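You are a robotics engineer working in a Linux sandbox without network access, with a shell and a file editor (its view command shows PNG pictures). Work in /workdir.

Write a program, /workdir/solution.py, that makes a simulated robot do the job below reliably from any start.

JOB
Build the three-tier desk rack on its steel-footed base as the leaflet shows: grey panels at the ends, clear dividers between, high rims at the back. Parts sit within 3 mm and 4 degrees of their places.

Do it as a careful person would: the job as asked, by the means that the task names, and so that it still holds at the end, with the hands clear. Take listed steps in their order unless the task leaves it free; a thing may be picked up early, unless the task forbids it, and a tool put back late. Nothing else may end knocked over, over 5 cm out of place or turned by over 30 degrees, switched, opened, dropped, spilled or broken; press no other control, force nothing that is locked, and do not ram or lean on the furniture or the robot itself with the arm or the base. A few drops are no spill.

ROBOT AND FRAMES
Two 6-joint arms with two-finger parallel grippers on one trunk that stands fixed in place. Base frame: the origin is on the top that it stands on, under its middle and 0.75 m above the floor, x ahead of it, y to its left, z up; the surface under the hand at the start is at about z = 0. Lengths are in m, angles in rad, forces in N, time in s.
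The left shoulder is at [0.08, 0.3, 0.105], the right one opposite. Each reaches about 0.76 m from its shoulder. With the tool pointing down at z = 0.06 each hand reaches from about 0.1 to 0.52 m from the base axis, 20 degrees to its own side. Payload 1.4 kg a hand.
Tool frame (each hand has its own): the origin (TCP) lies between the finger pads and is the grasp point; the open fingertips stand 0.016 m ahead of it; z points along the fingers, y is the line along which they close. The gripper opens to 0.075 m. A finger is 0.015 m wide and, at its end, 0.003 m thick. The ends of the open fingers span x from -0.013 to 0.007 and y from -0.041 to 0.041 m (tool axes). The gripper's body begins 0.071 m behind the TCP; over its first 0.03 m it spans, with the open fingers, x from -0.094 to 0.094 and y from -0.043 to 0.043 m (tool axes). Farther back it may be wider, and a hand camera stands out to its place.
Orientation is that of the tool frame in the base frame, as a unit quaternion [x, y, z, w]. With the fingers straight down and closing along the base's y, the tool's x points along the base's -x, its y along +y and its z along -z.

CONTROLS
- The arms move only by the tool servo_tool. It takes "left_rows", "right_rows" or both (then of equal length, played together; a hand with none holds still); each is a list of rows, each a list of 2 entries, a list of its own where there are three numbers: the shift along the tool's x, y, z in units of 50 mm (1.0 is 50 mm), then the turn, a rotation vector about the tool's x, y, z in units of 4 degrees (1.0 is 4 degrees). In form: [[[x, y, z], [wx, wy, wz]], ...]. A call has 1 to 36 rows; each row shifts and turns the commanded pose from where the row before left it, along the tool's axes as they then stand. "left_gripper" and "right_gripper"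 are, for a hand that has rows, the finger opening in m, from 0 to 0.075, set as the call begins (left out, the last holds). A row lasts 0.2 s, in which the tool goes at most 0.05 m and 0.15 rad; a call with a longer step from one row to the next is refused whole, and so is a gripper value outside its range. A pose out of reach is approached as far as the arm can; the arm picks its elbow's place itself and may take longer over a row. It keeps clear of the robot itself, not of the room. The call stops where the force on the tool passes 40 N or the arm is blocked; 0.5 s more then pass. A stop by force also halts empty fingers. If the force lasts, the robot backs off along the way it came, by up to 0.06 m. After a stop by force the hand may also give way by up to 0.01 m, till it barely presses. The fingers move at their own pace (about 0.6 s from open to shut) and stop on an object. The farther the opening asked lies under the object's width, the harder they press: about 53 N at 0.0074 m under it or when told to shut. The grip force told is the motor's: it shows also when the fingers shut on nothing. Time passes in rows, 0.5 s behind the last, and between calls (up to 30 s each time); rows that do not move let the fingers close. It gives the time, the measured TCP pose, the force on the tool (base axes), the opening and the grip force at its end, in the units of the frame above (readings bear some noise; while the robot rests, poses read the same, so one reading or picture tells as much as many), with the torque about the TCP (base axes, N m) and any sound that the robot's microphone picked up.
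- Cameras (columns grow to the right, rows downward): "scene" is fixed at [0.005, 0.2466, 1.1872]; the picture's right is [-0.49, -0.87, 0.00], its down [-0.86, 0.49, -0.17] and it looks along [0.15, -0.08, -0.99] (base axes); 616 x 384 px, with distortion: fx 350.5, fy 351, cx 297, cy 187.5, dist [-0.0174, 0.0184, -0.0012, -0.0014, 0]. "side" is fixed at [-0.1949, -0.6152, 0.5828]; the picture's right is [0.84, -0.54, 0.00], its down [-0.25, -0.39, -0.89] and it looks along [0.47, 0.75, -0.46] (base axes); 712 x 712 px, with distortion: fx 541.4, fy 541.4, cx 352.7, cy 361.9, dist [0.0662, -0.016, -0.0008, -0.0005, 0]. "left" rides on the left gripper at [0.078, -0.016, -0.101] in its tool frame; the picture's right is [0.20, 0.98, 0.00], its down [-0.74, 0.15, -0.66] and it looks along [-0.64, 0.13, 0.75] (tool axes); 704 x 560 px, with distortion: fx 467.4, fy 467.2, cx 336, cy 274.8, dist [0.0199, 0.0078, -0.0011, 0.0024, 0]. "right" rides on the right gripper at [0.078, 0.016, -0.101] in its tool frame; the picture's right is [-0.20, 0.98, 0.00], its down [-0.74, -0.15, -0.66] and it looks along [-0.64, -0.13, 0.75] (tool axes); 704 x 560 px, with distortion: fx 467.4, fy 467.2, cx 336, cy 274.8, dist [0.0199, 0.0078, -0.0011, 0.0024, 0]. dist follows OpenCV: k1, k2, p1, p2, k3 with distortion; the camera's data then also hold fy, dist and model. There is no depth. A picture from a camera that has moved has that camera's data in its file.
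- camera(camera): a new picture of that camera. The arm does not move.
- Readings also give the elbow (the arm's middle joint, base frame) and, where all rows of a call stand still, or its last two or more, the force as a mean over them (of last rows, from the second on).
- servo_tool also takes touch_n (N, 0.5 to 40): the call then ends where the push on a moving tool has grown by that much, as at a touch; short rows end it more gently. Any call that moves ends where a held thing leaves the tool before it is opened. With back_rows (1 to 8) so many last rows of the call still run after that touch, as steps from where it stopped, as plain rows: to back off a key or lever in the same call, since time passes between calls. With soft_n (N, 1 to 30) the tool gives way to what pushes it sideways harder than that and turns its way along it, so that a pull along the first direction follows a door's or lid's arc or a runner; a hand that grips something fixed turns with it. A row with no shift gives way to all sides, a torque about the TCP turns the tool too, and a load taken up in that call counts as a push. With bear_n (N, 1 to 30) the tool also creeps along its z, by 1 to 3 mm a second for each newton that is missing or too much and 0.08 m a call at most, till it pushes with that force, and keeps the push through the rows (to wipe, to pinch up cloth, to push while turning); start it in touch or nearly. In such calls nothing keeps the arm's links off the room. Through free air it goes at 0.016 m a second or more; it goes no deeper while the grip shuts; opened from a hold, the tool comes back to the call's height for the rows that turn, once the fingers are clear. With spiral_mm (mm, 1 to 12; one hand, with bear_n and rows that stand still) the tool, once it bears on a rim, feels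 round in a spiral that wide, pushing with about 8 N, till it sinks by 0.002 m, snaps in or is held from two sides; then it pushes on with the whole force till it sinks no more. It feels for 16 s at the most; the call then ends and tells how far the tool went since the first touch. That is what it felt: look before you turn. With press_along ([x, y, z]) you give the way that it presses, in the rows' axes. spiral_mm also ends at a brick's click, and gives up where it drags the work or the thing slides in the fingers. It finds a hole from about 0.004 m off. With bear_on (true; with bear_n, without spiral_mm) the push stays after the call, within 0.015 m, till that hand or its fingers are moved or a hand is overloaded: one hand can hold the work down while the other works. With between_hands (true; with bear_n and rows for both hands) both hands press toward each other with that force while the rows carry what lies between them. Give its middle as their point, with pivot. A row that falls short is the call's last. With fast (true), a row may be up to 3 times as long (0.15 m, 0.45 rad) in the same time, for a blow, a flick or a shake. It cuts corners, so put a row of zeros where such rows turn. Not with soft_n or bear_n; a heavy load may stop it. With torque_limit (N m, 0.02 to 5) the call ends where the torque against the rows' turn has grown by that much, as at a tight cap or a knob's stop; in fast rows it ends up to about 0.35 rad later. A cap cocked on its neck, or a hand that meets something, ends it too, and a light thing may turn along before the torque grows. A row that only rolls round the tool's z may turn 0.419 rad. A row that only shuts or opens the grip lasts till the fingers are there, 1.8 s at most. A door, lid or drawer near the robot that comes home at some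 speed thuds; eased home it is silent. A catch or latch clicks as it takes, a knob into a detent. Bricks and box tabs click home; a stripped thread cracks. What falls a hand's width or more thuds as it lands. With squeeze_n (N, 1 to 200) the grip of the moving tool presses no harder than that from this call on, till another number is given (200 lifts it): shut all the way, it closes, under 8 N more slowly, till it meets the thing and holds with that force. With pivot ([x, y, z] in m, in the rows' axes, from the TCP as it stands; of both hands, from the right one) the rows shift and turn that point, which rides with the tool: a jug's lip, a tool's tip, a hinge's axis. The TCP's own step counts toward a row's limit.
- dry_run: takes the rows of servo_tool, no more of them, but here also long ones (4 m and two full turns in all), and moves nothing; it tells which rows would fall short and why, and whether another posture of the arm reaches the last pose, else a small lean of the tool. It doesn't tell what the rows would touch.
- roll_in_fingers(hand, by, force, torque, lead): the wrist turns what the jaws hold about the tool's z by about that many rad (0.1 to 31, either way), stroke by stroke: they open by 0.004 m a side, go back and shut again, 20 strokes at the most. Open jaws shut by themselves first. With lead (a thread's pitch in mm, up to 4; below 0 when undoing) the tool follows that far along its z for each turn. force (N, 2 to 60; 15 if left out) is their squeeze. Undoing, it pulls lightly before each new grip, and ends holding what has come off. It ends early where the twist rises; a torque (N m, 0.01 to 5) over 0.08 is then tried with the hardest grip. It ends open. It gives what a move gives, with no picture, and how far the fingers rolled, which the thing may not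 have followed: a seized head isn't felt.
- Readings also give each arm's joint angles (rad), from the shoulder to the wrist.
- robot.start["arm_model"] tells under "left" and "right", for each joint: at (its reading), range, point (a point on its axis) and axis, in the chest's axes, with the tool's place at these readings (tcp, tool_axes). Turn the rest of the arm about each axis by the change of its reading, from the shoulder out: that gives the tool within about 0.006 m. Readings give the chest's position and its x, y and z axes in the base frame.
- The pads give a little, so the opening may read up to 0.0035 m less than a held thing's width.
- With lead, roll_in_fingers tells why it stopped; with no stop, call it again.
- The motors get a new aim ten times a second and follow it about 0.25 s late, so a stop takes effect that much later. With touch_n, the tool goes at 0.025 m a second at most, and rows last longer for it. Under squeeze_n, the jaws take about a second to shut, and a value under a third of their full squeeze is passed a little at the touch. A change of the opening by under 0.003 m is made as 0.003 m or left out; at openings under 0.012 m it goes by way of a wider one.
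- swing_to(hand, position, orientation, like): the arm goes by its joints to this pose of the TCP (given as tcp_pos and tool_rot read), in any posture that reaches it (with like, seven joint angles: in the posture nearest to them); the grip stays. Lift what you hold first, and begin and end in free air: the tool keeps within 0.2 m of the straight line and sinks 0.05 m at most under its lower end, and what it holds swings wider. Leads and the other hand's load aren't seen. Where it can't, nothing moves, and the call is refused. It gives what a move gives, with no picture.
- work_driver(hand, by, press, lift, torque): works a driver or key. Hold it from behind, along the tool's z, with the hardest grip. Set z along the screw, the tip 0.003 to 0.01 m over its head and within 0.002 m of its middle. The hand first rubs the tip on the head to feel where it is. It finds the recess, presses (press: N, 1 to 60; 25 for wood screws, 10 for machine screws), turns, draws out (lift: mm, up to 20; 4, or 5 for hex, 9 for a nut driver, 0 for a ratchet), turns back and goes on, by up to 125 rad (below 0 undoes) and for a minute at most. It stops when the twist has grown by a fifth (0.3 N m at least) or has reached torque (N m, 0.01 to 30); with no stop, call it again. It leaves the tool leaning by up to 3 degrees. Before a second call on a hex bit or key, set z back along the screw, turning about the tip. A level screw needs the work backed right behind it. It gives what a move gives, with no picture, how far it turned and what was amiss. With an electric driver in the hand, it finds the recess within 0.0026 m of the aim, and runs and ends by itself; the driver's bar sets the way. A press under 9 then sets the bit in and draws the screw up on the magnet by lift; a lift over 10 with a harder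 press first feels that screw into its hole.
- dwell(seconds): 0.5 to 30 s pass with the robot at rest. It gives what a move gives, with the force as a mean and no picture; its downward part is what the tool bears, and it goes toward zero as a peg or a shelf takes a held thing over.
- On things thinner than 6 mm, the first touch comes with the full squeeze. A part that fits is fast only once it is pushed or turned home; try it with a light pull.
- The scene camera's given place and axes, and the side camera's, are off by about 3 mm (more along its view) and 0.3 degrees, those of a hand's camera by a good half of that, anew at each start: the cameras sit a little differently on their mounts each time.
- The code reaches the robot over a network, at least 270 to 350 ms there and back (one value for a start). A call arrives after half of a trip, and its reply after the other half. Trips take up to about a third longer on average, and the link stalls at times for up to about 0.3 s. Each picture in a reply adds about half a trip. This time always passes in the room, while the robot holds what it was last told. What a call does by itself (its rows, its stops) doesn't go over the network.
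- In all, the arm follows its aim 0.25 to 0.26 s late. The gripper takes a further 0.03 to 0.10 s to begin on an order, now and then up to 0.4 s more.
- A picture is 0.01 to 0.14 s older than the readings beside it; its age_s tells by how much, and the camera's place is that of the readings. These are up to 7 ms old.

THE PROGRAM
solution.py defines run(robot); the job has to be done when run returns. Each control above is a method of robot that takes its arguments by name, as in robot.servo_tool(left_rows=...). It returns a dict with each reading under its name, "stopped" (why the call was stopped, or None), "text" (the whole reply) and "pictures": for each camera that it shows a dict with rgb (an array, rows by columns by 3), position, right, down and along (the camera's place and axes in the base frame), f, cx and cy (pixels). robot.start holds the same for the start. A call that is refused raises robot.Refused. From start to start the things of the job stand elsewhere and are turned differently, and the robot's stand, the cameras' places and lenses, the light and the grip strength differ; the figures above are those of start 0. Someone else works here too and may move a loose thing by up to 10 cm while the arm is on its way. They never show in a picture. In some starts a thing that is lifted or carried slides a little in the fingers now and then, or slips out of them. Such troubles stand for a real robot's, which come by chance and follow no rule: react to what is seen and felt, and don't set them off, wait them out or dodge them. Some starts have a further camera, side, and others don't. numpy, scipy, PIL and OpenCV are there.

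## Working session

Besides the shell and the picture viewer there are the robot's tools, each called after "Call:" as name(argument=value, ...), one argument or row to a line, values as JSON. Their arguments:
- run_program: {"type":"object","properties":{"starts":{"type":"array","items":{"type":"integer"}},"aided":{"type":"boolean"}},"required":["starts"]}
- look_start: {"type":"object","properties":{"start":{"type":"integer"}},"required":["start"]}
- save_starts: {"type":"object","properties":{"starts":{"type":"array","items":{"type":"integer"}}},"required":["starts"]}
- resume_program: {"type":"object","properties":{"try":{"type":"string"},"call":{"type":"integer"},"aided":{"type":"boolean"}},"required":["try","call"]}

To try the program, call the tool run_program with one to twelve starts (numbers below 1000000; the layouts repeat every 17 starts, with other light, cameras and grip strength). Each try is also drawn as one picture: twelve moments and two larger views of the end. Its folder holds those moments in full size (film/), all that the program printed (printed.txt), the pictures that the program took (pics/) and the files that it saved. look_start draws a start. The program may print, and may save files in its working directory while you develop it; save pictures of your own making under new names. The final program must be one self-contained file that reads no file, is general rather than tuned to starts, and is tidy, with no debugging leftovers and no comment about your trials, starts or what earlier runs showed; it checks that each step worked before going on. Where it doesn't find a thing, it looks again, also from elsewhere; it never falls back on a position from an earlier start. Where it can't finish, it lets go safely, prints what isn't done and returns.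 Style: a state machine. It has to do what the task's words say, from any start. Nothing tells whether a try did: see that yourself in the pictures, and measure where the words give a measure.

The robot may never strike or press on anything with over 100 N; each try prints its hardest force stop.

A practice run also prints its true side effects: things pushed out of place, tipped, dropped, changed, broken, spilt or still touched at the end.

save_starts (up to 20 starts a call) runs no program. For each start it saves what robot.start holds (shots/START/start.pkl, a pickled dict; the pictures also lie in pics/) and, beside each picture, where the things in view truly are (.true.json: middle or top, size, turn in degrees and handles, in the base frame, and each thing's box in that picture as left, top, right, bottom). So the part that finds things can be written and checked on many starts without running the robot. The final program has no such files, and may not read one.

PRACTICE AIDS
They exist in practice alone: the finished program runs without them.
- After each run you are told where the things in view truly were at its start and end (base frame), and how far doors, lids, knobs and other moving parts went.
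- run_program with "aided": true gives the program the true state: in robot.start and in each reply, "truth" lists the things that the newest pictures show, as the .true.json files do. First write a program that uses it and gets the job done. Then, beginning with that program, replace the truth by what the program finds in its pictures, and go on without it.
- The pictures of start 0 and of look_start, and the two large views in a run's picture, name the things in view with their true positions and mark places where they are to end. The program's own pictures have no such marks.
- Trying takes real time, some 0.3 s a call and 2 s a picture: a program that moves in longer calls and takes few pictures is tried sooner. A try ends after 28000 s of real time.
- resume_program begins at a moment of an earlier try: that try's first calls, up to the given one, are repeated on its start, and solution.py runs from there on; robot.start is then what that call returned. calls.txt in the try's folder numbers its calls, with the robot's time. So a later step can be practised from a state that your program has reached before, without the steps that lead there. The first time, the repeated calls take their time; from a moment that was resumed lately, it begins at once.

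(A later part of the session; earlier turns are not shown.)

```bash
cd /workdir; sed -n 420,510p src/i_machine.py; cat src/h_survey.py
```

```text
            return self.release
        self.tries += 1
        if self.tries >= MOST_TRIES:
            raise Trouble(f"the {thing.name} does not go in")
        arm.glide(lift(arm.where(), 0.02), np.eye(4), ROUGHLY, step=0.005, free=False)
        return self.align

    def release(self):
        """Lets go; a part in its slots centres itself."""
        move, thing, arm = self.move, self.move.thing, self.move.arm
        if move.support:
            thing.put(move.place, sigmas([0.7, 0.7, 1.2], 0.6), move.support)
        else:
            thing.move_under(None, sigmas(1.5, 1))
            thing.rest()
        arm.load, self.sited, self.rechecked = None, True, False
        arm.relax()
        arm.set_fingers(OPENING)
        rise(arm, thing.shape)
        return self.check

    def check(self):
        """Looks whether the thing has stayed where it was put; if it sits badly, takes it again."""
        move, thing = self.move, self.move.thing
        seen = self.eyes.look(move.arm.side, thing, loose=thing)[thing].found()
        if not seen or move.support and not move.made():
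            if move.support:
                thing.put(move.place, 0.5 * ASKEW, move.support)
            if not self.eyes.confirm(thing):
                self.lose(thing)
        if move.support and not move.made():
            self.tries += 1
            if self.tries >= MOST_TRIES:
                raise Trouble(f"the {thing.name} does not sit well")
            return self.approach
        if move.support in self.rack():
            thing.put(move.place, sigmas(0.5, 0.3), move.support)
            self.attempts = 0
        self.move = None
        return self.choose

    def finish(self):
        """Takes both hands well clear of the rack."""
        for arm in self.world.arms.values():
            retire(arm)
        print("The rack is built.")

    def recover(self):
        """Gets clear after a setback and finds out what has changed. A part that has given
        trouble again while it was held is taken back."""
        world, move = self.world, self.move
        if move and move.arm.load and not move.arm.pinches():
            self.fall()
        for arm in world.arms.values():
            self.draw_back(arm)
        if move and not world.lost:
            thing, held = move.thing, move.arm.load
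            for root in dict.fromkeys(part.root() for part in (move.support, thing) if part):
                if root.parent is None and not self.eyes.seek(root):
                    self.lose(root)
            if thing.parent in self.rack() and not self.eyes.confirm(thing):
                self.lose(thing)
            if held and move.troubled:
                self.move = move.undone()
            move.troubled, self.rechecked = bool(held), True
        if any(thing.shape is PANEL for thing in world.lost):
            return self.give_up
        return self.survey if world.lost else self.identify

    def give_up(self):
        """Sets down what is still held, draws the hands back, and tells what is not done."""
        for step, arm in itertools.product((self.lay_down, self.draw_back, retire),
                                           self.world.arms.values()):
            with contextlib.suppress(Trouble, self.world.robot.Refused):
                step(arm)
        placed = self.base.family() if self.base else []
        left = [thing.name for thing in self.trays + self.panels
                if thing not in placed or self.move and thing is self.move.thing]
        print("Not done; not in place:", ", ".join(left))


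def run(robot):
    Builder(robot).work()


# ---------------------------------------------------------------- finding things anywhere

CELL = 0.006
GRID = np.stack(np.meshgrid(np.arange(-0.1, 0.85, CELL), np.arange(-0.85, 1, CELL),
                            indexing="ij"), -1)


def patch(x, y, z=0.0):
    """Points that fill a level rectangle, given as two ranges."""
    axes = [np.linspace(*span, int(1.5 * (span[1] - span[0]) / CELL) + 1) for span in (x, y)]
    return np.array([(u, v, z) for u in axes[0] for v in axes[1]])


def ring(x, y, width, z=0.0):
    points = patch((-x - width, x + width), (-y - width, y + width), z)
    return points[(abs(points[:, :2]) > [x, y]).any(1)]


def card_line(x, z):
    y = -0.096 + 0.156 * z / 0.265
    return patch(x, (y - 0.004, y + 0.004), z)


def card_sides(z):
    return np.vstack([card_line((-0.25, -0.22), z), card_line((0.22, 0.25), z)])


SIGNS = {
    SHELF: [("black", patch((-0.146, 0.146), (-0.048, 0.048), 0.03), 0.5),
            ("bare", ring(0.155, 0.057, 0.018, 0.03), -0.5)],
    HOLDER: [("bare", np.vstack([patch((x - 0.002, x + 0.002), (-0.042, 0.042), z)
                                 for x in 0.044 * (np.arange(6) - 2.5)]), 0.25) for z in (0.03, 0.1)]
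    + [("bare", ring(0.118, 0.05, 0.025, z), -0.25) for z in (0.03, 0.1)],
    LEAFLET: [("bare", patch((-0.2, 0.2), (-0.094, -0.07)), 0.2),
              ("bare", patch((-0.2, 0.2), (-0.125, -0.1)), -0.2)]
    + [sign for z in (0.03, 0.1, 0.24) for sign in (("pale", card_line((-0.205, 0.205), z), 0.1),
                                                    ("pale", card_sides(z), -0.1))],
}
LEDGE = np.vstack([patch((-0.15, 0.15), (y, y)) for y in (-0.0555, 0.0555)]
                  + [patch((x, x), (-0.05, 0.05)) for x in (-0.1535, 0.1535)])
PANEL_RIM = patch((-0.001, 0.001), (-0.04, 0.04), 0.049)
PANEL_FACE = carry(about(Y, np.pi / 2), patch((-0.036, 0.018), (-0.034, 0.034)))


def sample(picture, image, points):
    """An image's values where some points of the room show, and whether they do."""
    seen = carry(inv(picture.eye), points)
    return picture.lookup(image, picture.project(seen)), picture.shows(seen)


def tones(picture):
    """For each pixel, from -1 to 1: how unlike the table top it is in colour, and how black."""
    blurred = cv2.GaussianBlur(picture.log, (0, 0), 3 if picture.name in SIDES else 0.5)
    both = np.dstack([blurred[..., 0] - blurred[..., 2], blurred.mean(2)])
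    values, shown = sample(picture, both, patch((0, 0.55), (-0.4, 0.6)))
    values = values[shown] if shown.sum() > 50 else both.reshape(-1, 2)
    warmth, light = np.median(values[values[:, 0] >= np.percentile(values[:, 0], 75)], 0)
    return np.clip(np.dstack([0.55 - both[..., 0] / warmth, light - both[..., 1] - 0.5]) / 0.2, -1, 1)


def cell_gaps(solids, height):
    return box_gaps(np.dstack([GRID, np.tile([height, 0], GRID.shape[:2] + (1,))])[..., None, :], solids)


class Chart:
    """Maps of the table from above, at several heights, fused from many pictures."""

    def __init__(self):
        self.open = cell_gaps([(FOOT_PLATES, np.eye(4))], 0) > 0.005
        self.views = {points[0, 2]: [] for signs in SIGNS.values() for _, points, _ in signs}
        self.scores = {}

    def add(self, picture):
        image, self.scores = tones(picture), {}
        for height, views in self.views.items():
            values, shown = sample(picture, image, np.dstack([GRID, np.full(self.open.shape, height)]))
            views.append((np.float16(values), shown & self.open))

    def layer(self, height, tone):
        """A cell is empty if any picture shows the table through it, and 0 if none shows it."""
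        values, shown = map(np.array, zip(*self.views[height]))
        bare = np.where(shown, values[..., 0], 1).min(0) * shown.any(0)
        black = (values[..., 1] * shown).sum(0) / np.maximum(shown.sum(0), 1)
        return np.float32(np.minimum(bare, {"bare": 1, "black": black, "pale": 0.5 - black}[tone]))

    def match(self, signs, yaws):
        """For each heading and cell: how well the signs of a shape fit there."""
        total = np.zeros((len(yaws), *self.open.shape), np.float32)
        for tone, points, weight in signs:
            layer = self.layer(points[0, 2], tone)
            for scores, yaw in zip(total, yaws):
                cells = np.round(carry(about(Z, yaw), points)[:, :2] / CELL).astype(int)
                reach = abs(cells).max()
                kernel = np.zeros((2 * reach + 1,) * 2, np.float32)
                np.add.at(kernel, tuple((cells + reach).T), weight / len(points))
                scores += cv2.filter2D(layer, -1, kernel, borderType=cv2.BORDER_CONSTANT)
        return total

    def candidates(self, shape, others):
        """Likely poses of a shape on the table, away from other things; the best one first."""
        shape = SHELF if shape is BASE else shape
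        if shape not in self.scores:
            yaws = np.arange(-180, 180 if shape is LEAFLET else 0, 3) * DEG
            scores = self.match(SIGNS[shape], yaws)
            self.scores[shape] = scores.max(0), yaws[scores.argmax(0)]
        scores, yaws = self.scores[shape]
        solids = [(other.shape.boxes, other.where()) for other in others]
        scores = scores * (cell_gaps(solids, 0.015) > 0.035)
        peaks = scores >= np.maximum(cv2.dilate(scores, np.ones((5, 5))), max(0.25, scores.max() - 0.2))
        return [frame(np.r_[GRID[peaks][i], 0], yaws[peaks][i] * Z) for i in np.argsort(-scores[peaks])]


def values_on(picture, image, thing, points):
    """An image's values at those of some points of a thing that nothing hides."""
    points = carry(thing.where(), points)
    values, shown = sample(picture, image, points)
    for screen in thing.world.things:
        if screen is not thing or thing.shape is not PANEL:
            back = inv(screen.where())
            shown &= ~blocked((back @ picture.eye)[:3, 3], carry(back, points), screen.shape.boxes,
                              shrink=-0.0015)
    return list(values[shown])


def lightness(picture, panels):
    """For each panel: how much lighter than the others its rim and its face look, if they show."""
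    image, shades = picture.log.mean(2), {panel: [] for panel in panels}
    for points in (PANEL_RIM, PANEL_FACE):
        values = {panel: values_on(picture, image, panel, points) for panel in panels}
        light = {panel: np.median(seen) for panel, seen in values.items() if len(seen) > 3}
        if len(light) >= len(panels) - 1:
            for panel, value in light.items():
                shades[panel].append(value - np.median(list(light.values())))
    return shades
```

```bash
cd /workdir; cat src/a_geometry.py src/b_shapes.py
```

```text
"""Builds the three-tier desk rack with two soft, coarsely calibrated arms.

Edge models of the parts are fitted to the camera pictures, and one Kalman filter holds
the places of the parts together with the errors of the arms and cameras. A planner picks
grips that reach both ends of each move, and a state machine works through the leaflet.
Poses are 4x4 matrices; lengths are in m and angles in rad.
"""
import contextlib
import itertools

import cv2
import numpy as np
from numpy.linalg import inv, norm
from scipy.sparse.csgraph import dijkstra
from scipy.spatial import ConvexHull
from scipy.spatial.transform import Rotation

X, Y, Z = np.eye(3)
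DEG = np.pi / 180
SIDES = ("left", "right")


# ---------------------------------------------------------------- poses

def frame(shift=(0, 0, 0), turn=(0, 0, 0)):
    """Pose from a shift and a rotation vector; both may be stacks."""
    shift, turn = np.broadcast_arrays(np.asarray(shift, float), np.asarray(turn, float))
    pose = np.zeros(shift.shape[:-1] + (4, 4))
    matrices = Rotation.from_rotvec(turn.reshape(-1, 3).copy()).as_matrix()
    pose[..., :3, :3] = matrices.reshape(turn.shape + (3,))
    pose[..., :3, 3] = shift
    pose[..., 3, 3] = 1
    return pose


def about(axis, angle):
    """A turn, or a stack of turns, about X, Y or Z."""
    i, j = (axis.argmax() + np.array([1, 2])) % 3
    pose = np.tile(np.eye(4), np.shape(angle) + (1, 1))
    pose[..., i, i] = pose[..., j, j] = np.cos(angle)
    pose[..., j, i] = np.sin(angle)
    pose[..., i, j] = -pose[..., j, i]
    return pose


def twist(pose):
    """Shift and rotation vector of a pose, as six numbers."""
    return np.r_[pose[:3, 3], Rotation.from_matrix(pose[:3, :3]).as_rotvec()]


def untwist(six):
    return frame(six[..., :3], six[..., 3:])


def carry(pose, points):
    return np.asarray(points) @ np.swapaxes(pose[..., :3, :3], -1, -2) + pose[..., None, :3, 3]


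def adjoint(pose):
    """Takes a small twist from a pose's own frame to the frame that the pose is given in."""
    turn, shift = pose[:3, :3], pose[:3, 3]
    return np.block([[turn, np.cross(shift, turn.T).T], [np.zeros((3, 3)), turn]])


def heading(pose):
    return np.arctan2(pose[..., 1, 0], pose[..., 0, 0])


def wrap(angle):
    return (angle + np.pi) % (2 * np.pi) - np.pi


def lift(pose, height):
    return frame(np.multiply.outer(height, Z)) @ pose


def unit(vector):
    return vector / (norm(vector, axis=-1, keepdims=True) + 1e-12)


def sigmas(mm, degrees):
    return np.r_[np.broadcast_to(mm, 3) / 1000, np.broadcast_to(degrees, 3) * DEG]


def spread_of(sigma, pivot=np.eye(4)):
    return adjoint(pivot) * sigma ** 2 @ adjoint(pivot).T


# ---------------------------------------------------------------- the arms' build

ROOTS = {"left": frame([0.06, 0.3, 0.105]), "right": frame([0.06, -0.3, 0.105])}
READ_SIGN = {"left": np.array([-1, 1, 1, 1, 1, 1]), "right": np.array([1, 1, 1, 1, -1, -1])}
SHOULDER, UPPER_ARM, FOREARM, FOREARM_BEND, WRIST = 0.02, 0.264, 0.2522, 1.8107, 0.0743
AXES = np.array([Z, Y, Y, Y, X, Z])
FOREARM_END = FOREARM * np.array([np.cos(FOREARM_BEND), 0, np.sin(FOREARM_BEND)])
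LINKS = [frame(), frame(SHOULDER * X), frame(UPPER_ARM * Z), frame(FOREARM_END, -np.pi * Y),
         frame(-WRIST * Z), frame()]
DOWN = about(Y, np.pi)
FLANGE = DOWN @ frame([0.0441, 0, 0.1659])
LOW = np.array([-2.58, -1.536, 0.035, -1.536, -1.536, -2.059])
HIGH = np.array([2.58, 2.059, 3.054, 1.536, 1.536, 2.059])
USEFUL_LOW = np.array([-2.58, -0.9, 0.5, -1.536, -1.536, -2.059])


def link_poses(root, joints):
    """Poses of the six links and of the tool."""
    pose, poses = root, []
    for j in range(6):
        pose = pose @ LINKS[j] @ about(AXES[j], joints[..., j])
        poses.append(pose)
    return poses + [pose @ FLANGE]


def tool_pose(root, joints):
    return link_poses(root, joints)[-1]


def joint_twists(root, joints):
    """One column for each joint: the twist that it gives, in the base frame."""
    poses = link_poses(root, joints)
    return np.transpose([adjoint(pose)[:, 3:] @ axis for pose, axis in zip(poses, AXES)])


def solve_joints(root, tool):
    """Joint angles with the elbow up; far outside the limits where the pose is out of reach."""
    flange = inv(root) @ tool @ inv(FLANGE)
    x, y, z = np.moveaxis(flange[..., :3, 3], -1, 0)
    q1 = np.arctan2(y, x)
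    m = about(Z, -q1) @ flange
    lean = np.arctan2(m[..., 0, 2], m[..., 2, 2])
    out, up = np.hypot(x, y) - SHOULDER + WRIST * np.sin(lean), z + WRIST * np.cos(lean)
    span = np.hypot(out, up)
    cosine = (UPPER_ARM ** 2 + span ** 2 - FOREARM ** 2) / (2 * UPPER_ARM * span)
    q2 = np.arctan2(out, up) - np.arccos(np.clip(cosine, -1, 1))
    rise = np.arctan2(up - UPPER_ARM * np.cos(q2), out - UPPER_ARM * np.sin(q2))
    q3 = np.where(abs(cosine) < 1, FOREARM_BEND - rise - q2, -9)
    q5 = np.arcsin(np.clip(-m[..., 1, 2], -1, 1))
    q6 = np.arctan2(m[..., 1, 0], m[..., 1, 1])
    return np.stack([q1, q2, q3, lean + np.pi - q2 - q3, q5, q6], -1)


def balls(start, end, radius, count):
    return np.c_[np.linspace(start, end, count), np.full(count, radius)]


LINK_BALLS = [
    balls((0, 0, -0.07), (0.018, 0, 0), 0.052, 3),
    np.r_[balls((0, 0, 0.05), (-0.01, 0, 0.21), 0.041, 5), [(-0.013, 0, 0.255, 0.062)]],
    np.r_[balls((-0.079, 0, 0.035), (-0.04, 0, 0.2), 0.039, 5), [(-0.065, 0, 0.243, 0.052)]],
    balls((0, 0, -0.055), (0.075, 0, -0.071), 0.037, 3),
    balls((0, 0, 0), (0, 0, -0.028), 0.033, 2),
    balls((0, 0, -0.045), (0, 0, -0.065), 0.031, 2),
]
BALLS_TO_SHOULDER, BALLS_TO_ELBOW, BALLS_TO_WRIST, _, _, BALLS_TO_HAND = np.cumsum(
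    [len(link) for link in LINK_BALLS])
FINGER_BALLS = np.vstack([
    balls((0.004, 0.002, 0.014), (-0.005, 0.002, 0.014), 0.002, 2),
    balls((0.003, 0.003, 0.004), (-0.012, 0.003, 0.004), 0.003, 3),
    balls((0.001, 0.005, -0.008), (-0.02, 0.005, -0.008), 0.005, 3),
    balls((-0.002, 0.009, -0.024), (-0.028, 0.009, -0.024), 0.009, 3),
    balls((-0.006, 0.013, -0.044), (-0.04, 0.013, -0.044), 0.013, 3),
    balls((-0.006, 0.013, -0.062), (-0.082, 0.013, -0.074), 0.013, 5),
])
BODY_BALLS = np.vstack([balls((-0.008, y, -0.08), (-0.08, y, -0.084), 0.015, 4)
                        for y in (-0.032, 0, 0.032)])


def hand_balls(mount, opening):
    """Balls (x, y, z, radius) that stand for the gripper and its camera, in the tool frame."""
    finger = FINGER_BALLS + [0, opening / 2, 0, 0]
    camera = carry(mount, [(0, 0, -0.008)])[0]
    return np.vstack([finger, finger * [1, -1, 1, 1], BODY_BALLS, [np.r_[camera, 0.017]],
                      balls((-0.01, 0, -0.115), camera, 0.01, 5)])


def place_balls(pose, local):
    centres = carry(pose, local[:, :3])
    radii = np.broadcast_to(local[:, 3:], centres.shape[:-1] + (1,))
    return np.concatenate([centres, radii], -1)


def finger_hulls(opening):
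    """Corner points of convex pieces that cover the gripper as its own camera sees it."""
    tip = [(6, 0, 16), (-7, 0, 16), (6, 3, 16), (6, 0, -9), (5, 9, -8), (-25, 0, -9)]
    blade = [(6, 0, -9), (5, 9, -8), (-25, 0, -9), (6, 0, -70), (5, 27, -44), (5, 27, -70),
             (-55, 0, -50), (-55, 26, -60), (-94, 0, -66), (-94, 26, -70)]
    slide = list(itertools.product((6, -20), (-35, 26), (-63, -80)))
    body = np.array(list(itertools.product((6, -94), (-45, 45), (-70, -110)))) / 1000
    tip, blade, slide = (np.array(p) / 1000 + opening / 2 * Y for p in (tip, blade, slide))
    return [tip, tip * [1, -1, 1], blade, blade * [1, -1, 1], slide, body]


POLE_BALLS = np.r_[balls((0, 0, 0.02), (0, 0, 0.08), 0.05, 2),
                   balls((-0.02, 0, 0.12), (-0.16, 0, 0.5), 0.028, 12), [(-0.13, 0, 0.55, 0.04)]]


# ---------------------------------------------------------------- the parts' shapes (in mm)

class Shape:
    """Solid boxes, and points along the edges with the two faces that meet there."""

    def __init__(self, edges, boxes, black=False, spacing=2.5):
        start, end, face_a, face_b, dark = (np.array(column, float) for column in zip(*edges))
        counts = np.maximum(1, norm(end - start, axis=1) // spacing - 1).astype(int)
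        edge = np.repeat(np.arange(len(edges)), counts)
        along = np.concatenate([np.arange(1, n + 1) / (n + 1) for n in counts])[:, None]
        self.points = (start[edge] + (end - start)[edge] * along) / 1000
        self.steps = ((end - start) / (counts[:, None] + 1))[edge] / 1000
        self.face_a, self.face_b, self.dark = face_a[edge], face_b[edge], dark[edge]
        self.black = np.full(len(edge), black)
        self.boxes = np.sort(np.array(boxes, float), axis=1) / 1000


def edge(start, end, face_a, face_b, dark=(0, 0, 0)):
    return start, end, face_a, face_b, dark


def block(x, y, bottom, top):
    """Edges and box of a block that is centred on the z axis."""
    edges = []
    for s in (-1, 1):
        for z, face in ((bottom, -Z), (top, Z)):
            edges += [edge((-x, s * y, z), (x, s * y, z), s * Y, face),
                      edge((s * x, -y, z), (s * x, y, z), s * X, face)]
        edges += [edge((s * x, t * y, bottom), (s * x, t * y, top), s * X, t * Y) for t in (-1, 1)]
    return edges, [[(-x, -y, bottom), (x, y, top)]]


SLOTS = (-124.4, -36.2, 124.4)
FOOT = 8


def tray(footed):
    """A shelf or the base: origin under the middle of the plastic, +y toward the high rim."""
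    x, y, rim, floor, wall, inner = 150, 51.9, 49.2, 27.7, 43.2, 46
    edges = [edge((-x, y, rim), (x, y, rim), Y, Z), edge((-x, inner, rim), (x, inner, rim), -Y, Z),
             edge((-x, y, 0), (x, y, 0), Y, -Z), edge((-x, -y, 0), (x, -y, 0), -Y, -Z),
             edge((-x, -y, floor - 0.4), (x, -y, floor - 0.4), -Y, Z)]
    boxes = [[(-x, inner, 0), (x, y, rim)], [(-x, -y, 0), (x, inner, floor)]]
    for s in (-1, 1):
        a, b, out = s * x, s * (x - 4.4), s * X
        edges += [edge((a, inner, rim), (a, y, rim), out, Z), edge((a, y, 0), (a, y, rim), out, Y),
                  edge((a, inner, wall), (a, inner, rim), out, -Y),
                  edge((a, -inner, wall), (a, inner, wall), out, Z),
                  edge((b, -inner, wall), (b, inner, wall), -out, Z),
                  edge((a, -inner, wall), (b, -inner, wall), -Y, Z),
                  edge((a, -inner, floor), (a, -inner, wall), out, -Y),
                  edge((b, -inner, floor), (b, -inner, wall), -out, -Y),
                  edge((a, -y, 0), (a, y, 0), out, -Z), edge((a, -y, 0), (a, -y, floor), out, -Y),
                  edge((a, -y, floor), (a, -inner, floor), out, Z)]
        boxes.append([(a, -inner, 0), (b, inner, wall)])
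        for slot in SLOTS:
            lip = slot + s * 4.45
            edges += [edge((lip, -inner, floor), (lip, inner, floor), Z, Z, -out),
                      edge((slot, -inner, floor), (lip, -inner, floor), Z, Z, Y)]
        for vent in np.r_[-99.8 + 12.83 * np.arange(4), -11.5 + 12.83 * np.arange(9)]:
            side, end, reach = vent + s * 2.27, vent + s * 6, s * 24.8 - 3.1
            edges += [edge((side - 6, -27.9, floor), (side + 6, 21.7, floor), Z, Z),
                      edge((end - 2.27, reach, floor), (end + 2.27, reach, floor), Z, Z)]
    if footed:
        boxes.append([(-155, -57, -FOOT), (155, 57, 0)])
    return Shape(edges, boxes, black=True)


def panel():
    """A panel or divider: origin in its middle, x across its thickness, both ends tapered."""
    t, w, h, tip_t, tip_w, tip_h = 3.05, 45.6, 45.9, 2.35, 42.65, 49
    edges = []
    for s, u in itertools.product((-1, 1), repeat=2):
        face, flank = s * X + 0.25 * u * Z, s * Y + u * Z
        edges += [edge((s * t, u * w, -h), (s * t, u * w, h), s * X, u * Y),
                  edge((s * tip_t, -tip_w, u * tip_h), (s * tip_t, tip_w, u * tip_h), face, u * Z),
                  edge((-tip_t, s * tip_w, u * tip_h), (tip_t, s * tip_w, u * tip_h), flank, u * Z),
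                  edge((-t, s * w, u * h), (t, s * w, u * h), flank, s * Y)]
        edges += [edge((s * t, v * w, u * h), (s * tip_t, v * tip_w, u * tip_h), face, v * Y + u * Z)
                  for v in (-1, 1)]
    return Shape(edges, [[(-t, -w, -h), (t, w, h)],
                         [(-tip_t, -tip_w, -tip_h), (tip_t, tip_w, tip_h)]])


def leaflet():
    """The leaning card: origin on the table under its middle, printed face toward -y."""
    x, foot, top, height = 210, -96, 60, 265
    front = np.array([0, -height, top - foot]) / 300
    corners = np.array([(-x, foot, 0), (x, foot, 0), (x, top, height), (-x, top, height)])
    edges = [edge(corners[i - 1], corners[i], front, -front) for i in range(4)]
    boxes = [[(-x, foot + (top - foot) * i / 6, 0), (x, -foot, height * (i + 1) / 6)]
             for i in range(6)]
    return Shape(edges, boxes, spacing=6)


SHELF, BASE, PANEL, LEAFLET = tray(False), tray(True), panel(), leaflet()
HOLDER = Shape(*block(128, 40, 0, 25))
HOLDER_PLACES = [frame([0.044 * (i - 2.5), 0, 0.055]) for i in range(6)]
SEATS = [frame([slot / 1000, 0, 0.061]) for slot in SLOTS]
NEXT_TIER = frame([0, 0, 0.102])
```

```bash
cd /workdir; cat src/c_vision.py src/d_world.py
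```

```text
# ---------------------------------------------------------------- fitting shapes to pictures

EDGE_CONTRAST = 0.035


def camera_pose(data):
    u, _, v = np.linalg.svd(np.transpose([data["right"], data["down"], data["along"]]))
    pose = frame(data["position"])
    pose[:3, :3] = u @ v
    return pose


def blocked(eye, points, boxes, near=0.0, far=0.999, shrink=2e-4):
    """Whether the line from the eye (0) through each point (1) meets a box from near to far."""
    ray = (points - eye)[:, None]
    ray = np.where(abs(ray) < 1e-9, 1e-9, ray)
    a, b = (boxes[:, 0] + shrink - eye) / ray, (boxes[:, 1] - shrink - eye) / ray
    enter, leave = np.minimum(a, b).max(2), np.maximum(a, b).min(2)
    return ((enter < leave) & (enter < far) & (leave > near)).any(1)


class Picture:
    """One picture with its lens; `robot_depth` tells where the robot is in the way."""

    def __init__(self, name, data):
        self.name, self.rgb = name, np.ascontiguousarray(data["rgb"])
        self.focus = np.array([data["f"], data.get("fy", data["f"])], float)
        self.centre = np.array([data["cx"], data["cy"]], float)
        self.distortion = np.array(data.get("dist", np.zeros(5)), float)
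        self.given_pose = camera_pose(data)
        smooth = cv2.GaussianBlur(self.rgb.astype(np.float32), (0, 0), 0.7)
        self.log = cv2.GaussianBlur(np.log(smooth + 15), (0, 0), 0.5)
        self.eye, self.robot_depth, self.maps = None, None, None

    def project(self, points):
        x, y = np.moveaxis(points[..., :2] / np.maximum(points[..., 2:], 1e-4), -1, 0)
        k1, k2, p1, p2, k3 = self.distortion
        r = np.minimum(x * x + y * y, 2)
        bent = np.stack([x * k + 2 * p1 * x * y + p2 * (r + 2 * x * x),
                         y * k + p1 * (r + 2 * y * y) + 2 * p2 * x * y], -1)
        return np.clip(bent * self.focus + self.centre, -2e4, 2e4)

    def ray(self, pixel):
        return unit(np.r_[(pixel - self.centre) / self.focus, 1])

    def lookup(self, image, pixels):
        height, width = image.shape[:2]
        return image[np.clip(pixels[..., 1].round(), 0, height - 1).astype(int),
                     np.clip(pixels[..., 0].round(), 0, width - 1).astype(int)]

    def shows(self, points):
        return (points[..., 2] > 0.02) & (
            points[..., 2] < self.lookup(self.robot_depth, self.project(points)))

    def cover(self, hulls, spheres):
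        """Marks the robot, given as convex pieces and balls in the camera's frame."""
        pieces = [(hull[:, 2].min(), hull) for hull in hulls]
        angles = np.arange(12)[:, None] * np.pi / 6
        for centre, radius in zip(spheres[:, :3], spheres[:, 3]):
            across = unit(np.cross(centre, Z + 0.01 * X))
            rim = centre + 1.04 * radius * (np.cos(angles) * across
                                            + np.sin(angles) * unit(np.cross(centre, across)))
            if unit(rim)[:, 2].max() > 0.6:
                pieces.append((centre[2] - radius, np.maximum(unit(rim), [-1, -1, 0.1])))
        depth = np.full(self.rgb.shape[:2], 99, np.float32)
        for near, points in sorted(pieces, key=lambda piece: -piece[0]):
            cv2.fillConvexPoly(depth, cv2.convexHull(np.int32(self.project(points))), float(near))
        grow = 17 if self.name in SIDES else 7
        depth = cv2.erode(depth, cv2.getStructuringElement(cv2.MORPH_ELLIPSE, (grow, grow)))
        self.robot_depth = np.pad(depth[3:-3, 3:-3], 3)

    def edge_maps(self):
        """Half-size maps of edge strength: 16 directions, then 8 of either sign."""
        if self.maps is None:
            grey = cv2.GaussianBlur(self.log.mean(2), (0, 0), 1)
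            gx, gy = cv2.Sobel(grey, -1, 1, 0) / 8, cv2.Sobel(grey, -1, 0, 1) / 8
            size = np.hypot(gx, gy) + 1e-9
            strength = size ** 2 / (size ** 2 + EDGE_CONTRAST ** 2)
            maps = []
            for angle in np.arange(16) * np.pi / 8:
                match = np.maximum((gx * np.cos(angle) + gy * np.sin(angle)) / size, 0) ** 8
                spread = cv2.dilate(np.float32(strength * match), np.ones((3, 3)))
                maps.append(np.uint8(250 * cv2.GaussianBlur(spread, (0, 0), 1.5)[::2, ::2]))
            maps = np.r_[maps, np.maximum(maps[:8], maps[8:]) // 5 * 4]
            maps[:, self.robot_depth[::2, ::2] < 0.12] = 50
            self.maps = np.pad(maps, ((0, 0), (70, 70), (70, 70)), constant_values=50)
        return self.maps


class Outline:
    """The edge points of some shapes that a picture should show, for one pose of them.

    `parts` and `screens` are lists of (shape, pose): the first in the frame that `pose`
    takes to the camera's, the second, which only hide things, in the camera's own.
    """

    def __init__(self, picture, parts, pose, screens):
        self.picture, self.pose = picture, pose
        placed = [(shape, pose @ place) for shape, place in parts]
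        columns = []
        for shape, at in placed:
            eye, seen = inv(at)[:3, 3], carry(at, shape.points)
            a = ((eye - shape.points) * shape.face_a).sum(1) > 0
            b = ((eye - shape.points) * shape.face_b).sum(1) > 0
            i = np.flatnonzero((a | b) & picture.shows(seen))
            for other, there in placed + screens:
                back = inv(there)
                i = i[~blocked(back[:3, 3], carry(back, seen[i]), other.boxes,
                               shrink=2e-4 if there is at else -5e-4)]
            dark = shape.dark[i].copy()
            rim = shape.black[i] & (a ^ b)[i] & ~blocked(eye, shape.points[i], shape.boxes, 1.001, 9)
            dark[rim] = -(shape.face_a + shape.face_b)[i][rim]
            columns.append(np.c_[seen[i], shape.steps[i] @ at[:3, :3].T, dark @ at[:3, :3].T])
        self.points, steps, dark = np.split(np.vstack(columns), 3, axis=1)
        self.pixels = picture.project(self.points)
        along = (picture.project(self.points + 0.1 * steps) - self.pixels) * 10
        self.weight = np.minimum(norm(along, axis=1) / 4, 1.5)
        self.along = unit(along)
        self.normal = self.along[:, ::-1] * [-1, 1]
        toward_dark = picture.project(self.points + 1e-4 * dark) - self.pixels
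        self.polarity = -np.sign((toward_dark * self.normal).sum(1))

    def search(self, spread):
        """For each point: offset to the likeliest edge, its certainty, and the match in place."""
        reach = int(2.5 * spread + 2)
        steps = np.arange(-reach, reach + 1.0)
        grid = (self.pixels[:, None, None] + self.normal[:, None, None] * steps[:, None, None]
                + self.along[:, None, None] * np.array([[-2], [0], [2]]))
        grid = np.float32(grid).reshape(len(grid), -1, 2)
        profile = cv2.remap(self.picture.log, grid, None, cv2.INTER_LINEAR,
                            borderMode=cv2.BORDER_REPLICATE).reshape(len(grid), -1, 3, 3).mean(2)
        slope = (profile[:, 2:] - profile[:, :-2]) / 2
        size = np.sqrt((slope ** 2).mean(2))
        a, b, c = size[:, :-2], size[:, 1:-1], size[:, 2:]
        offset = steps[2:-2] + np.clip((a - c) / 2 / np.minimum(a - 2 * b + c, -1e-9), -0.5, 0.5)
        strength = np.where((b >= a) & (b > c), b * b / (b * b + EDGE_CONTRAST ** 2), 0)
        strength *= np.where(slope.sum(2)[:, 1:-1] * self.polarity[:, None] < 0, 0.15, 1)
        odds = strength ** 2 * np.exp(-0.5 * (offset / spread) ** 2)
        best = np.arange(len(odds)), odds.argmax(1)
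        match = (strength * np.exp(-0.5 * (offset / 1.2) ** 2)).max(1)
        return offset[best], odds[best] / (odds.sum(1) + 0.1), match

    def jacobian(self):
        """Pixels along each normal for a small twist of the shapes."""
        scaled, depth = self.normal * self.picture.focus, self.points[:, 2:]
        rate = np.c_[scaled, -(scaled * self.points[:, :2]).sum(1, keepdims=True) / depth] / depth
        rate = rate @ self.pose[:3, :3]
        return np.c_[rate, np.cross(carry(inv(self.pose), self.points), rate)]

    def best_shift(self, reach):
        """Score and turn of the camera for the best shift of the whole outline."""
        direction = np.round(np.arctan2(*self.normal.T[::-1]) / (np.pi / 8)).astype(int)
        layer = np.where(self.polarity == 0, 16 + direction % 8,
                         (direction + 8 * (self.polarity < 0)) % 16)
        maps, r = self.picture.edge_maps(), int(reach) // 2
        total = np.zeros((2 * r + 1, 2 * r + 1), np.float32)
        cells = np.round(self.pixels / 2).astype(int) + 70
        for (u, v), k, weight in zip(cells[::2], layer[::2], self.weight[::2]):
            total += np.float32(weight) * maps[k, v - r:v + r + 1, u - r:u + r + 1]
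        v, u = np.unravel_index(total.argmax(), total.shape)
        middle = self.pixels.mean(0)
        shifted = middle + 2 * np.array([u - r, v - r])
        turn = np.cross(self.picture.ray(middle), self.picture.ray(shifted))
        return total.max() / (self.weight[::2].sum() + 20), frame(turn=turn)


class Fit:
    """The best pose of some shapes in a picture, given a guess and its covariance."""

    def __init__(self, picture, parts, guess, covariance, screens, rng):
        self.pose, self.score, self.support, self.information = guess, 0.0, 0.0, np.zeros((6, 6))
        self.guess, self.prior = guess, inv(covariance)
        self.outline = lambda pose: Outline(picture, parts, pose, screens)
        first = self.outline(guess)
        self.expected, self.least_support = first.weight.sum(), 20
        if self.expected < 8:
            return
        jacobian = first.jacobian()
        doubt = np.sqrt(np.percentile(((jacobian @ covariance) * jacobian).sum(1), 75))
        self.least_support = 20 + 2 * min(doubt, 60)
        starts = [guess]
        if doubt > 2:
            tries = rng.multivariate_normal(np.zeros(6), covariance, int(min(4 + 2 * doubt, 36)))
            starts += self.rough(first, tries, np.clip(3.5 * doubt, 10, 130))
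        for start in starts:
            self.refine(start, (4, 3, 2, 1.5, 1, 1) if doubt > 1.5 else (2, 1.5, 1, 1))

    def found(self):
        return self.score > 0.45 and self.support > self.least_support

    def evidence(self):
        return self.found() * self.support * (self.score - 0.4)

    def missing(self):
        """Whether the shapes should have been plain to see, and are not."""
        return self.expected > 3 * self.least_support and not self.found()

    def rough(self, first, tries, reach):
        middle, found = first.points.mean(0), []
        for change in np.vstack([np.zeros(6), tries]):
            pose = self.guess @ untwist(change)
            moved = carry(pose @ inv(self.guess), [middle])[0]
            pose = frame(turn=np.cross(unit(moved), unit(middle))) @ pose
            outline = self.outline(pose)
            if outline.weight.sum() >= 8:
                score, turn = outline.best_shift(reach)
                found.append((score, turn @ pose))
        return [pose for _, pose in sorted(found, key=lambda item: -item[0])[:5]]

    def refine(self, pose, spreads):
        for spread in spreads:
            outline = self.outline(pose)
            if outline.weight.sum() < 8:
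                return
            offset, certainty, match = outline.search(spread)
            jacobian = outline.jacobian()
            weighted = jacobian.T * certainty * outline.weight / (1 + spread) ** 2
            information = weighted @ jacobian
            pull = weighted @ offset - self.prior @ twist(inv(self.guess) @ pose)
            pose = pose @ untwist(np.linalg.solve(information + self.prior, pull))
        change = twist(inv(self.guess) @ pose)
        support = match @ outline.weight
        score = support / (outline.weight.sum() + 5) - 0.004 * change @ self.prior @ change
        if score > self.score:
            self.pose, self.score, self.support, self.information = pose, score, support, information


# ---------------------------------------------------------------- what is believed

class Trouble(Exception):
    """A step did not go as planned."""


class Thing:
    """Something with a pose relative to a parent: another thing, an arm or (None) the room."""

    def __init__(self, world, name, shape, pose, sigma, parent=None):
        self.world, self.name, self.shape = world, name, shape
        self.slot, self.grey = world.enlist(self, 6), None
        self.put(pose, sigma, parent)

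    def put(self, pose, sigma, parent=None):
        self.pose, self.parent = pose, parent
        self.world.reset(self.slot, sigma)

    def loosen(self, sigma, pivot=np.eye(4)):
        """Allows for an unseen motion, along and about the axes of a pivot in the thing's frame."""
        self.world.covariance[self.slot, self.slot] += spread_of(sigma, pivot)

    def corners(self):
        low, high = self.shape.boxes[:, 0].min(0), self.shape.boxes[:, 1].max(0)
        return np.array(list(itertools.product(*zip(low, high))))

    def nudge(self, change):
        self.pose = self.pose @ untwist(change)

    def where(self):
        return self.parent.where() @ self.pose if self.parent else self.pose

    def sensitivity(self):
        """The twist of this thing in the base frame for a change of the filter's state."""
        rates = self.parent.sensitivity() if self.parent else np.zeros((6, self.world.size))
        rates[:, self.slot] = adjoint(self.where())
        return rates

    def move_under(self, parent, sigma):
        """Gives the thing another parent and leaves it where it is."""
        self.put(inv(parent.where()) @ self.where() if parent else self.where(), sigma, parent)

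    def rest(self):
        """Takes it as known that the thing stands level on the table."""
        height = self.pose[2, 3] + self.corners()[0, 2]
        miss = np.r_[-height, np.cross(Z, self.pose[2, :3])[:2]]
        scale = np.array([1, 0.2, 0.2])
        self.world.narrow(np.eye(self.world.size)[self.slot][2:5] * scale[:, None], 0.0004, miss * scale)

    def root(self):
        return self.parent.root() if isinstance(self.parent, Thing) else self

    def family(self):
        return [self] + [member for thing in self.world.parts if thing.parent is self
                         for member in thing.family()]


class World:
    """The Kalman filter over all things, cameras and arms."""

    def __init__(self, robot):
        self.robot, self.rng = robot, np.random.default_rng(0)
        self.covariance, self.size, self.members = np.zeros((0, 0)), 0, []
        self.parts, self.lost = [], []
        self.arms = {side: Arm(self, side) for side in SIDES}
        self.cameras = {}
        for name, data in robot.start["pictures"].items():
            arm = self.arms.get(name)
            pose, sigma = ((arm.mount, sigmas([1.5, 1.5, 2], 0.2)) if arm else
                           (camera_pose(data), sigmas([3, 3, 8], 0.35)))
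            self.cameras[name] = Thing(self, name, None, pose, sigma, arm)

    @property
    def things(self):
        """The parts whose places are known."""
        missing = [member for thing in self.lost for member in thing.family()]
        return [thing for thing in self.parts if thing not in missing]

    def enlist(self, member, count):
        self.covariance = np.pad(self.covariance, (0, count))
        self.members.append(member)
        self.size += count
        return slice(self.size - count, self.size)

    def reset(self, slot, sigma):
        self.covariance[slot, :] = self.covariance[:, slot] = 0
        self.covariance[slot, slot] = np.diag(sigma ** 2)

    def correct(self, change):
        self.covariance = (self.covariance + self.covariance.T) / 2
        for member in self.members:
            member.nudge(change[member.slot])

    def narrow(self, rates, sigma, miss=(0, 0, 0)):
        """Takes it as known, give or take sigma, what three functions of the errors come to."""
        spread = self.covariance @ rates.T
        gain = spread @ inv(rates @ spread + sigma ** 2 * np.eye(3))
        self.covariance -= gain @ spread.T
        self.correct(gain @ miss)

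    def add(self, *arguments):
        self.parts.append(Thing(self, *arguments))
        return self.parts[-1]

    def picture(self, name):
        picture = Picture(name, self.robot.camera(camera=name)["pictures"][name])
        if name in self.arms:
            arm = self.arms[name]
            arm.moved_to(solve_joints(arm.nominal, picture.given_pose @ inv(arm.mount)))
        self.cover(picture, self.cameras[name].where())
        return picture

    def cover(self, picture, eye, alone=False):
        hulls, spheres, picture.eye = [], [POLE_BALLS], eye
        for side, arm in self.arms.items():
            spheres.append(arm.balls(arm.joints()))
            if side == picture.name:
                back, mirror = inv(self.cameras[side].pose), [1, 1 if side == "left" else -1, 1]
                hulls = [carry(back, hull * mirror) for hull in finger_hulls(arm.width)]
                spheres[-1] = spheres[-1][:BALLS_TO_ELBOW - 2]
        picture.cover(hulls, place_balls(inv(eye), np.vstack(spheres)[:0 if alone else None]))

    def staging(self, eye, things):
        """For an Outline of some things: their shapes, the first one's pose, all other shapes."""
        at = things[0].where()
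        parts = [(thing.shape, inv(at) @ thing.where()) for thing in things]
        screens = [(other.shape, inv(eye) @ other.where())
                   for other in self.things if other not in things]
        return parts, inv(eye) @ at, screens

    def fit(self, picture, things, slack=None):
        """Fits things, as one rigid body with the first, to a picture."""
        camera, lead = self.cameras[picture.name], things[0]
        parts, guess, screens = self.staging(camera.where(), things)
        rates = adjoint(inv(lead.where())) @ (lead.sensitivity() - camera.sensitivity())
        ray = inv(guess)[:3, 3]
        noise = np.diag(sigmas(0.2 + 0.5 * norm(ray), 0.15) ** 2) * len(things)
        noise[:3, :3] += np.outer(ray, ray) * 0.003 ** 2
        if slack is not None:
            noise += spread_of(*slack)
        covariance = rates @ self.covariance @ rates.T + noise
        fit = Fit(picture, parts, guess, covariance, screens, self.rng)
        fit.rates = rates
        return fit

    def accept(self, fit):
        gain = self.covariance @ fit.rates.T @ fit.prior
        self.covariance -= gain @ (inv(fit.prior) - inv(fit.prior + fit.information)) @ gain.T
        self.correct(gain @ twist(inv(fit.guess) @ fit.pose))

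    def see(self, picture, things, slack=None):
        """Fits things and learns from it; with slack, (sigma, pivot), they may have shifted."""
        fit = self.fit(picture, things)
        if slack is not None and fit.score < 0.75:
            wide = self.fit(picture, things, slack)
            if wide.found() and wide.score > fit.score and wide.support > 1.1 * fit.support + 10:
                things[0].loosen(*slack)
                fit = wide
        if fit.found():
            self.accept(fit)
        return fit

    def bear_on(self, picture):
        """Finds a camera's bearings from all things on the table at once."""
        things = [thing for thing in self.things if not isinstance(thing.parent, Arm)]
        if things:
            fit = self.fit(picture, things, (sigmas(4, 0.7), np.eye(4)))
            if fit.found() and fit.score > 0.52:
                self.accept(fit)

    def doubt(self, thing, other):
        """Standard deviations, along a thing's axes, of its corners as seen from another thing."""
        rates = adjoint(inv(thing.where())) @ (thing.sensitivity() - other.sensitivity())
        rates = np.array([adjoint(frame(-corner))[:3] for corner in thing.corners()]) @ rates
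        return np.sqrt(((rates @ self.covariance) * rates).sum(2).max(0))
```

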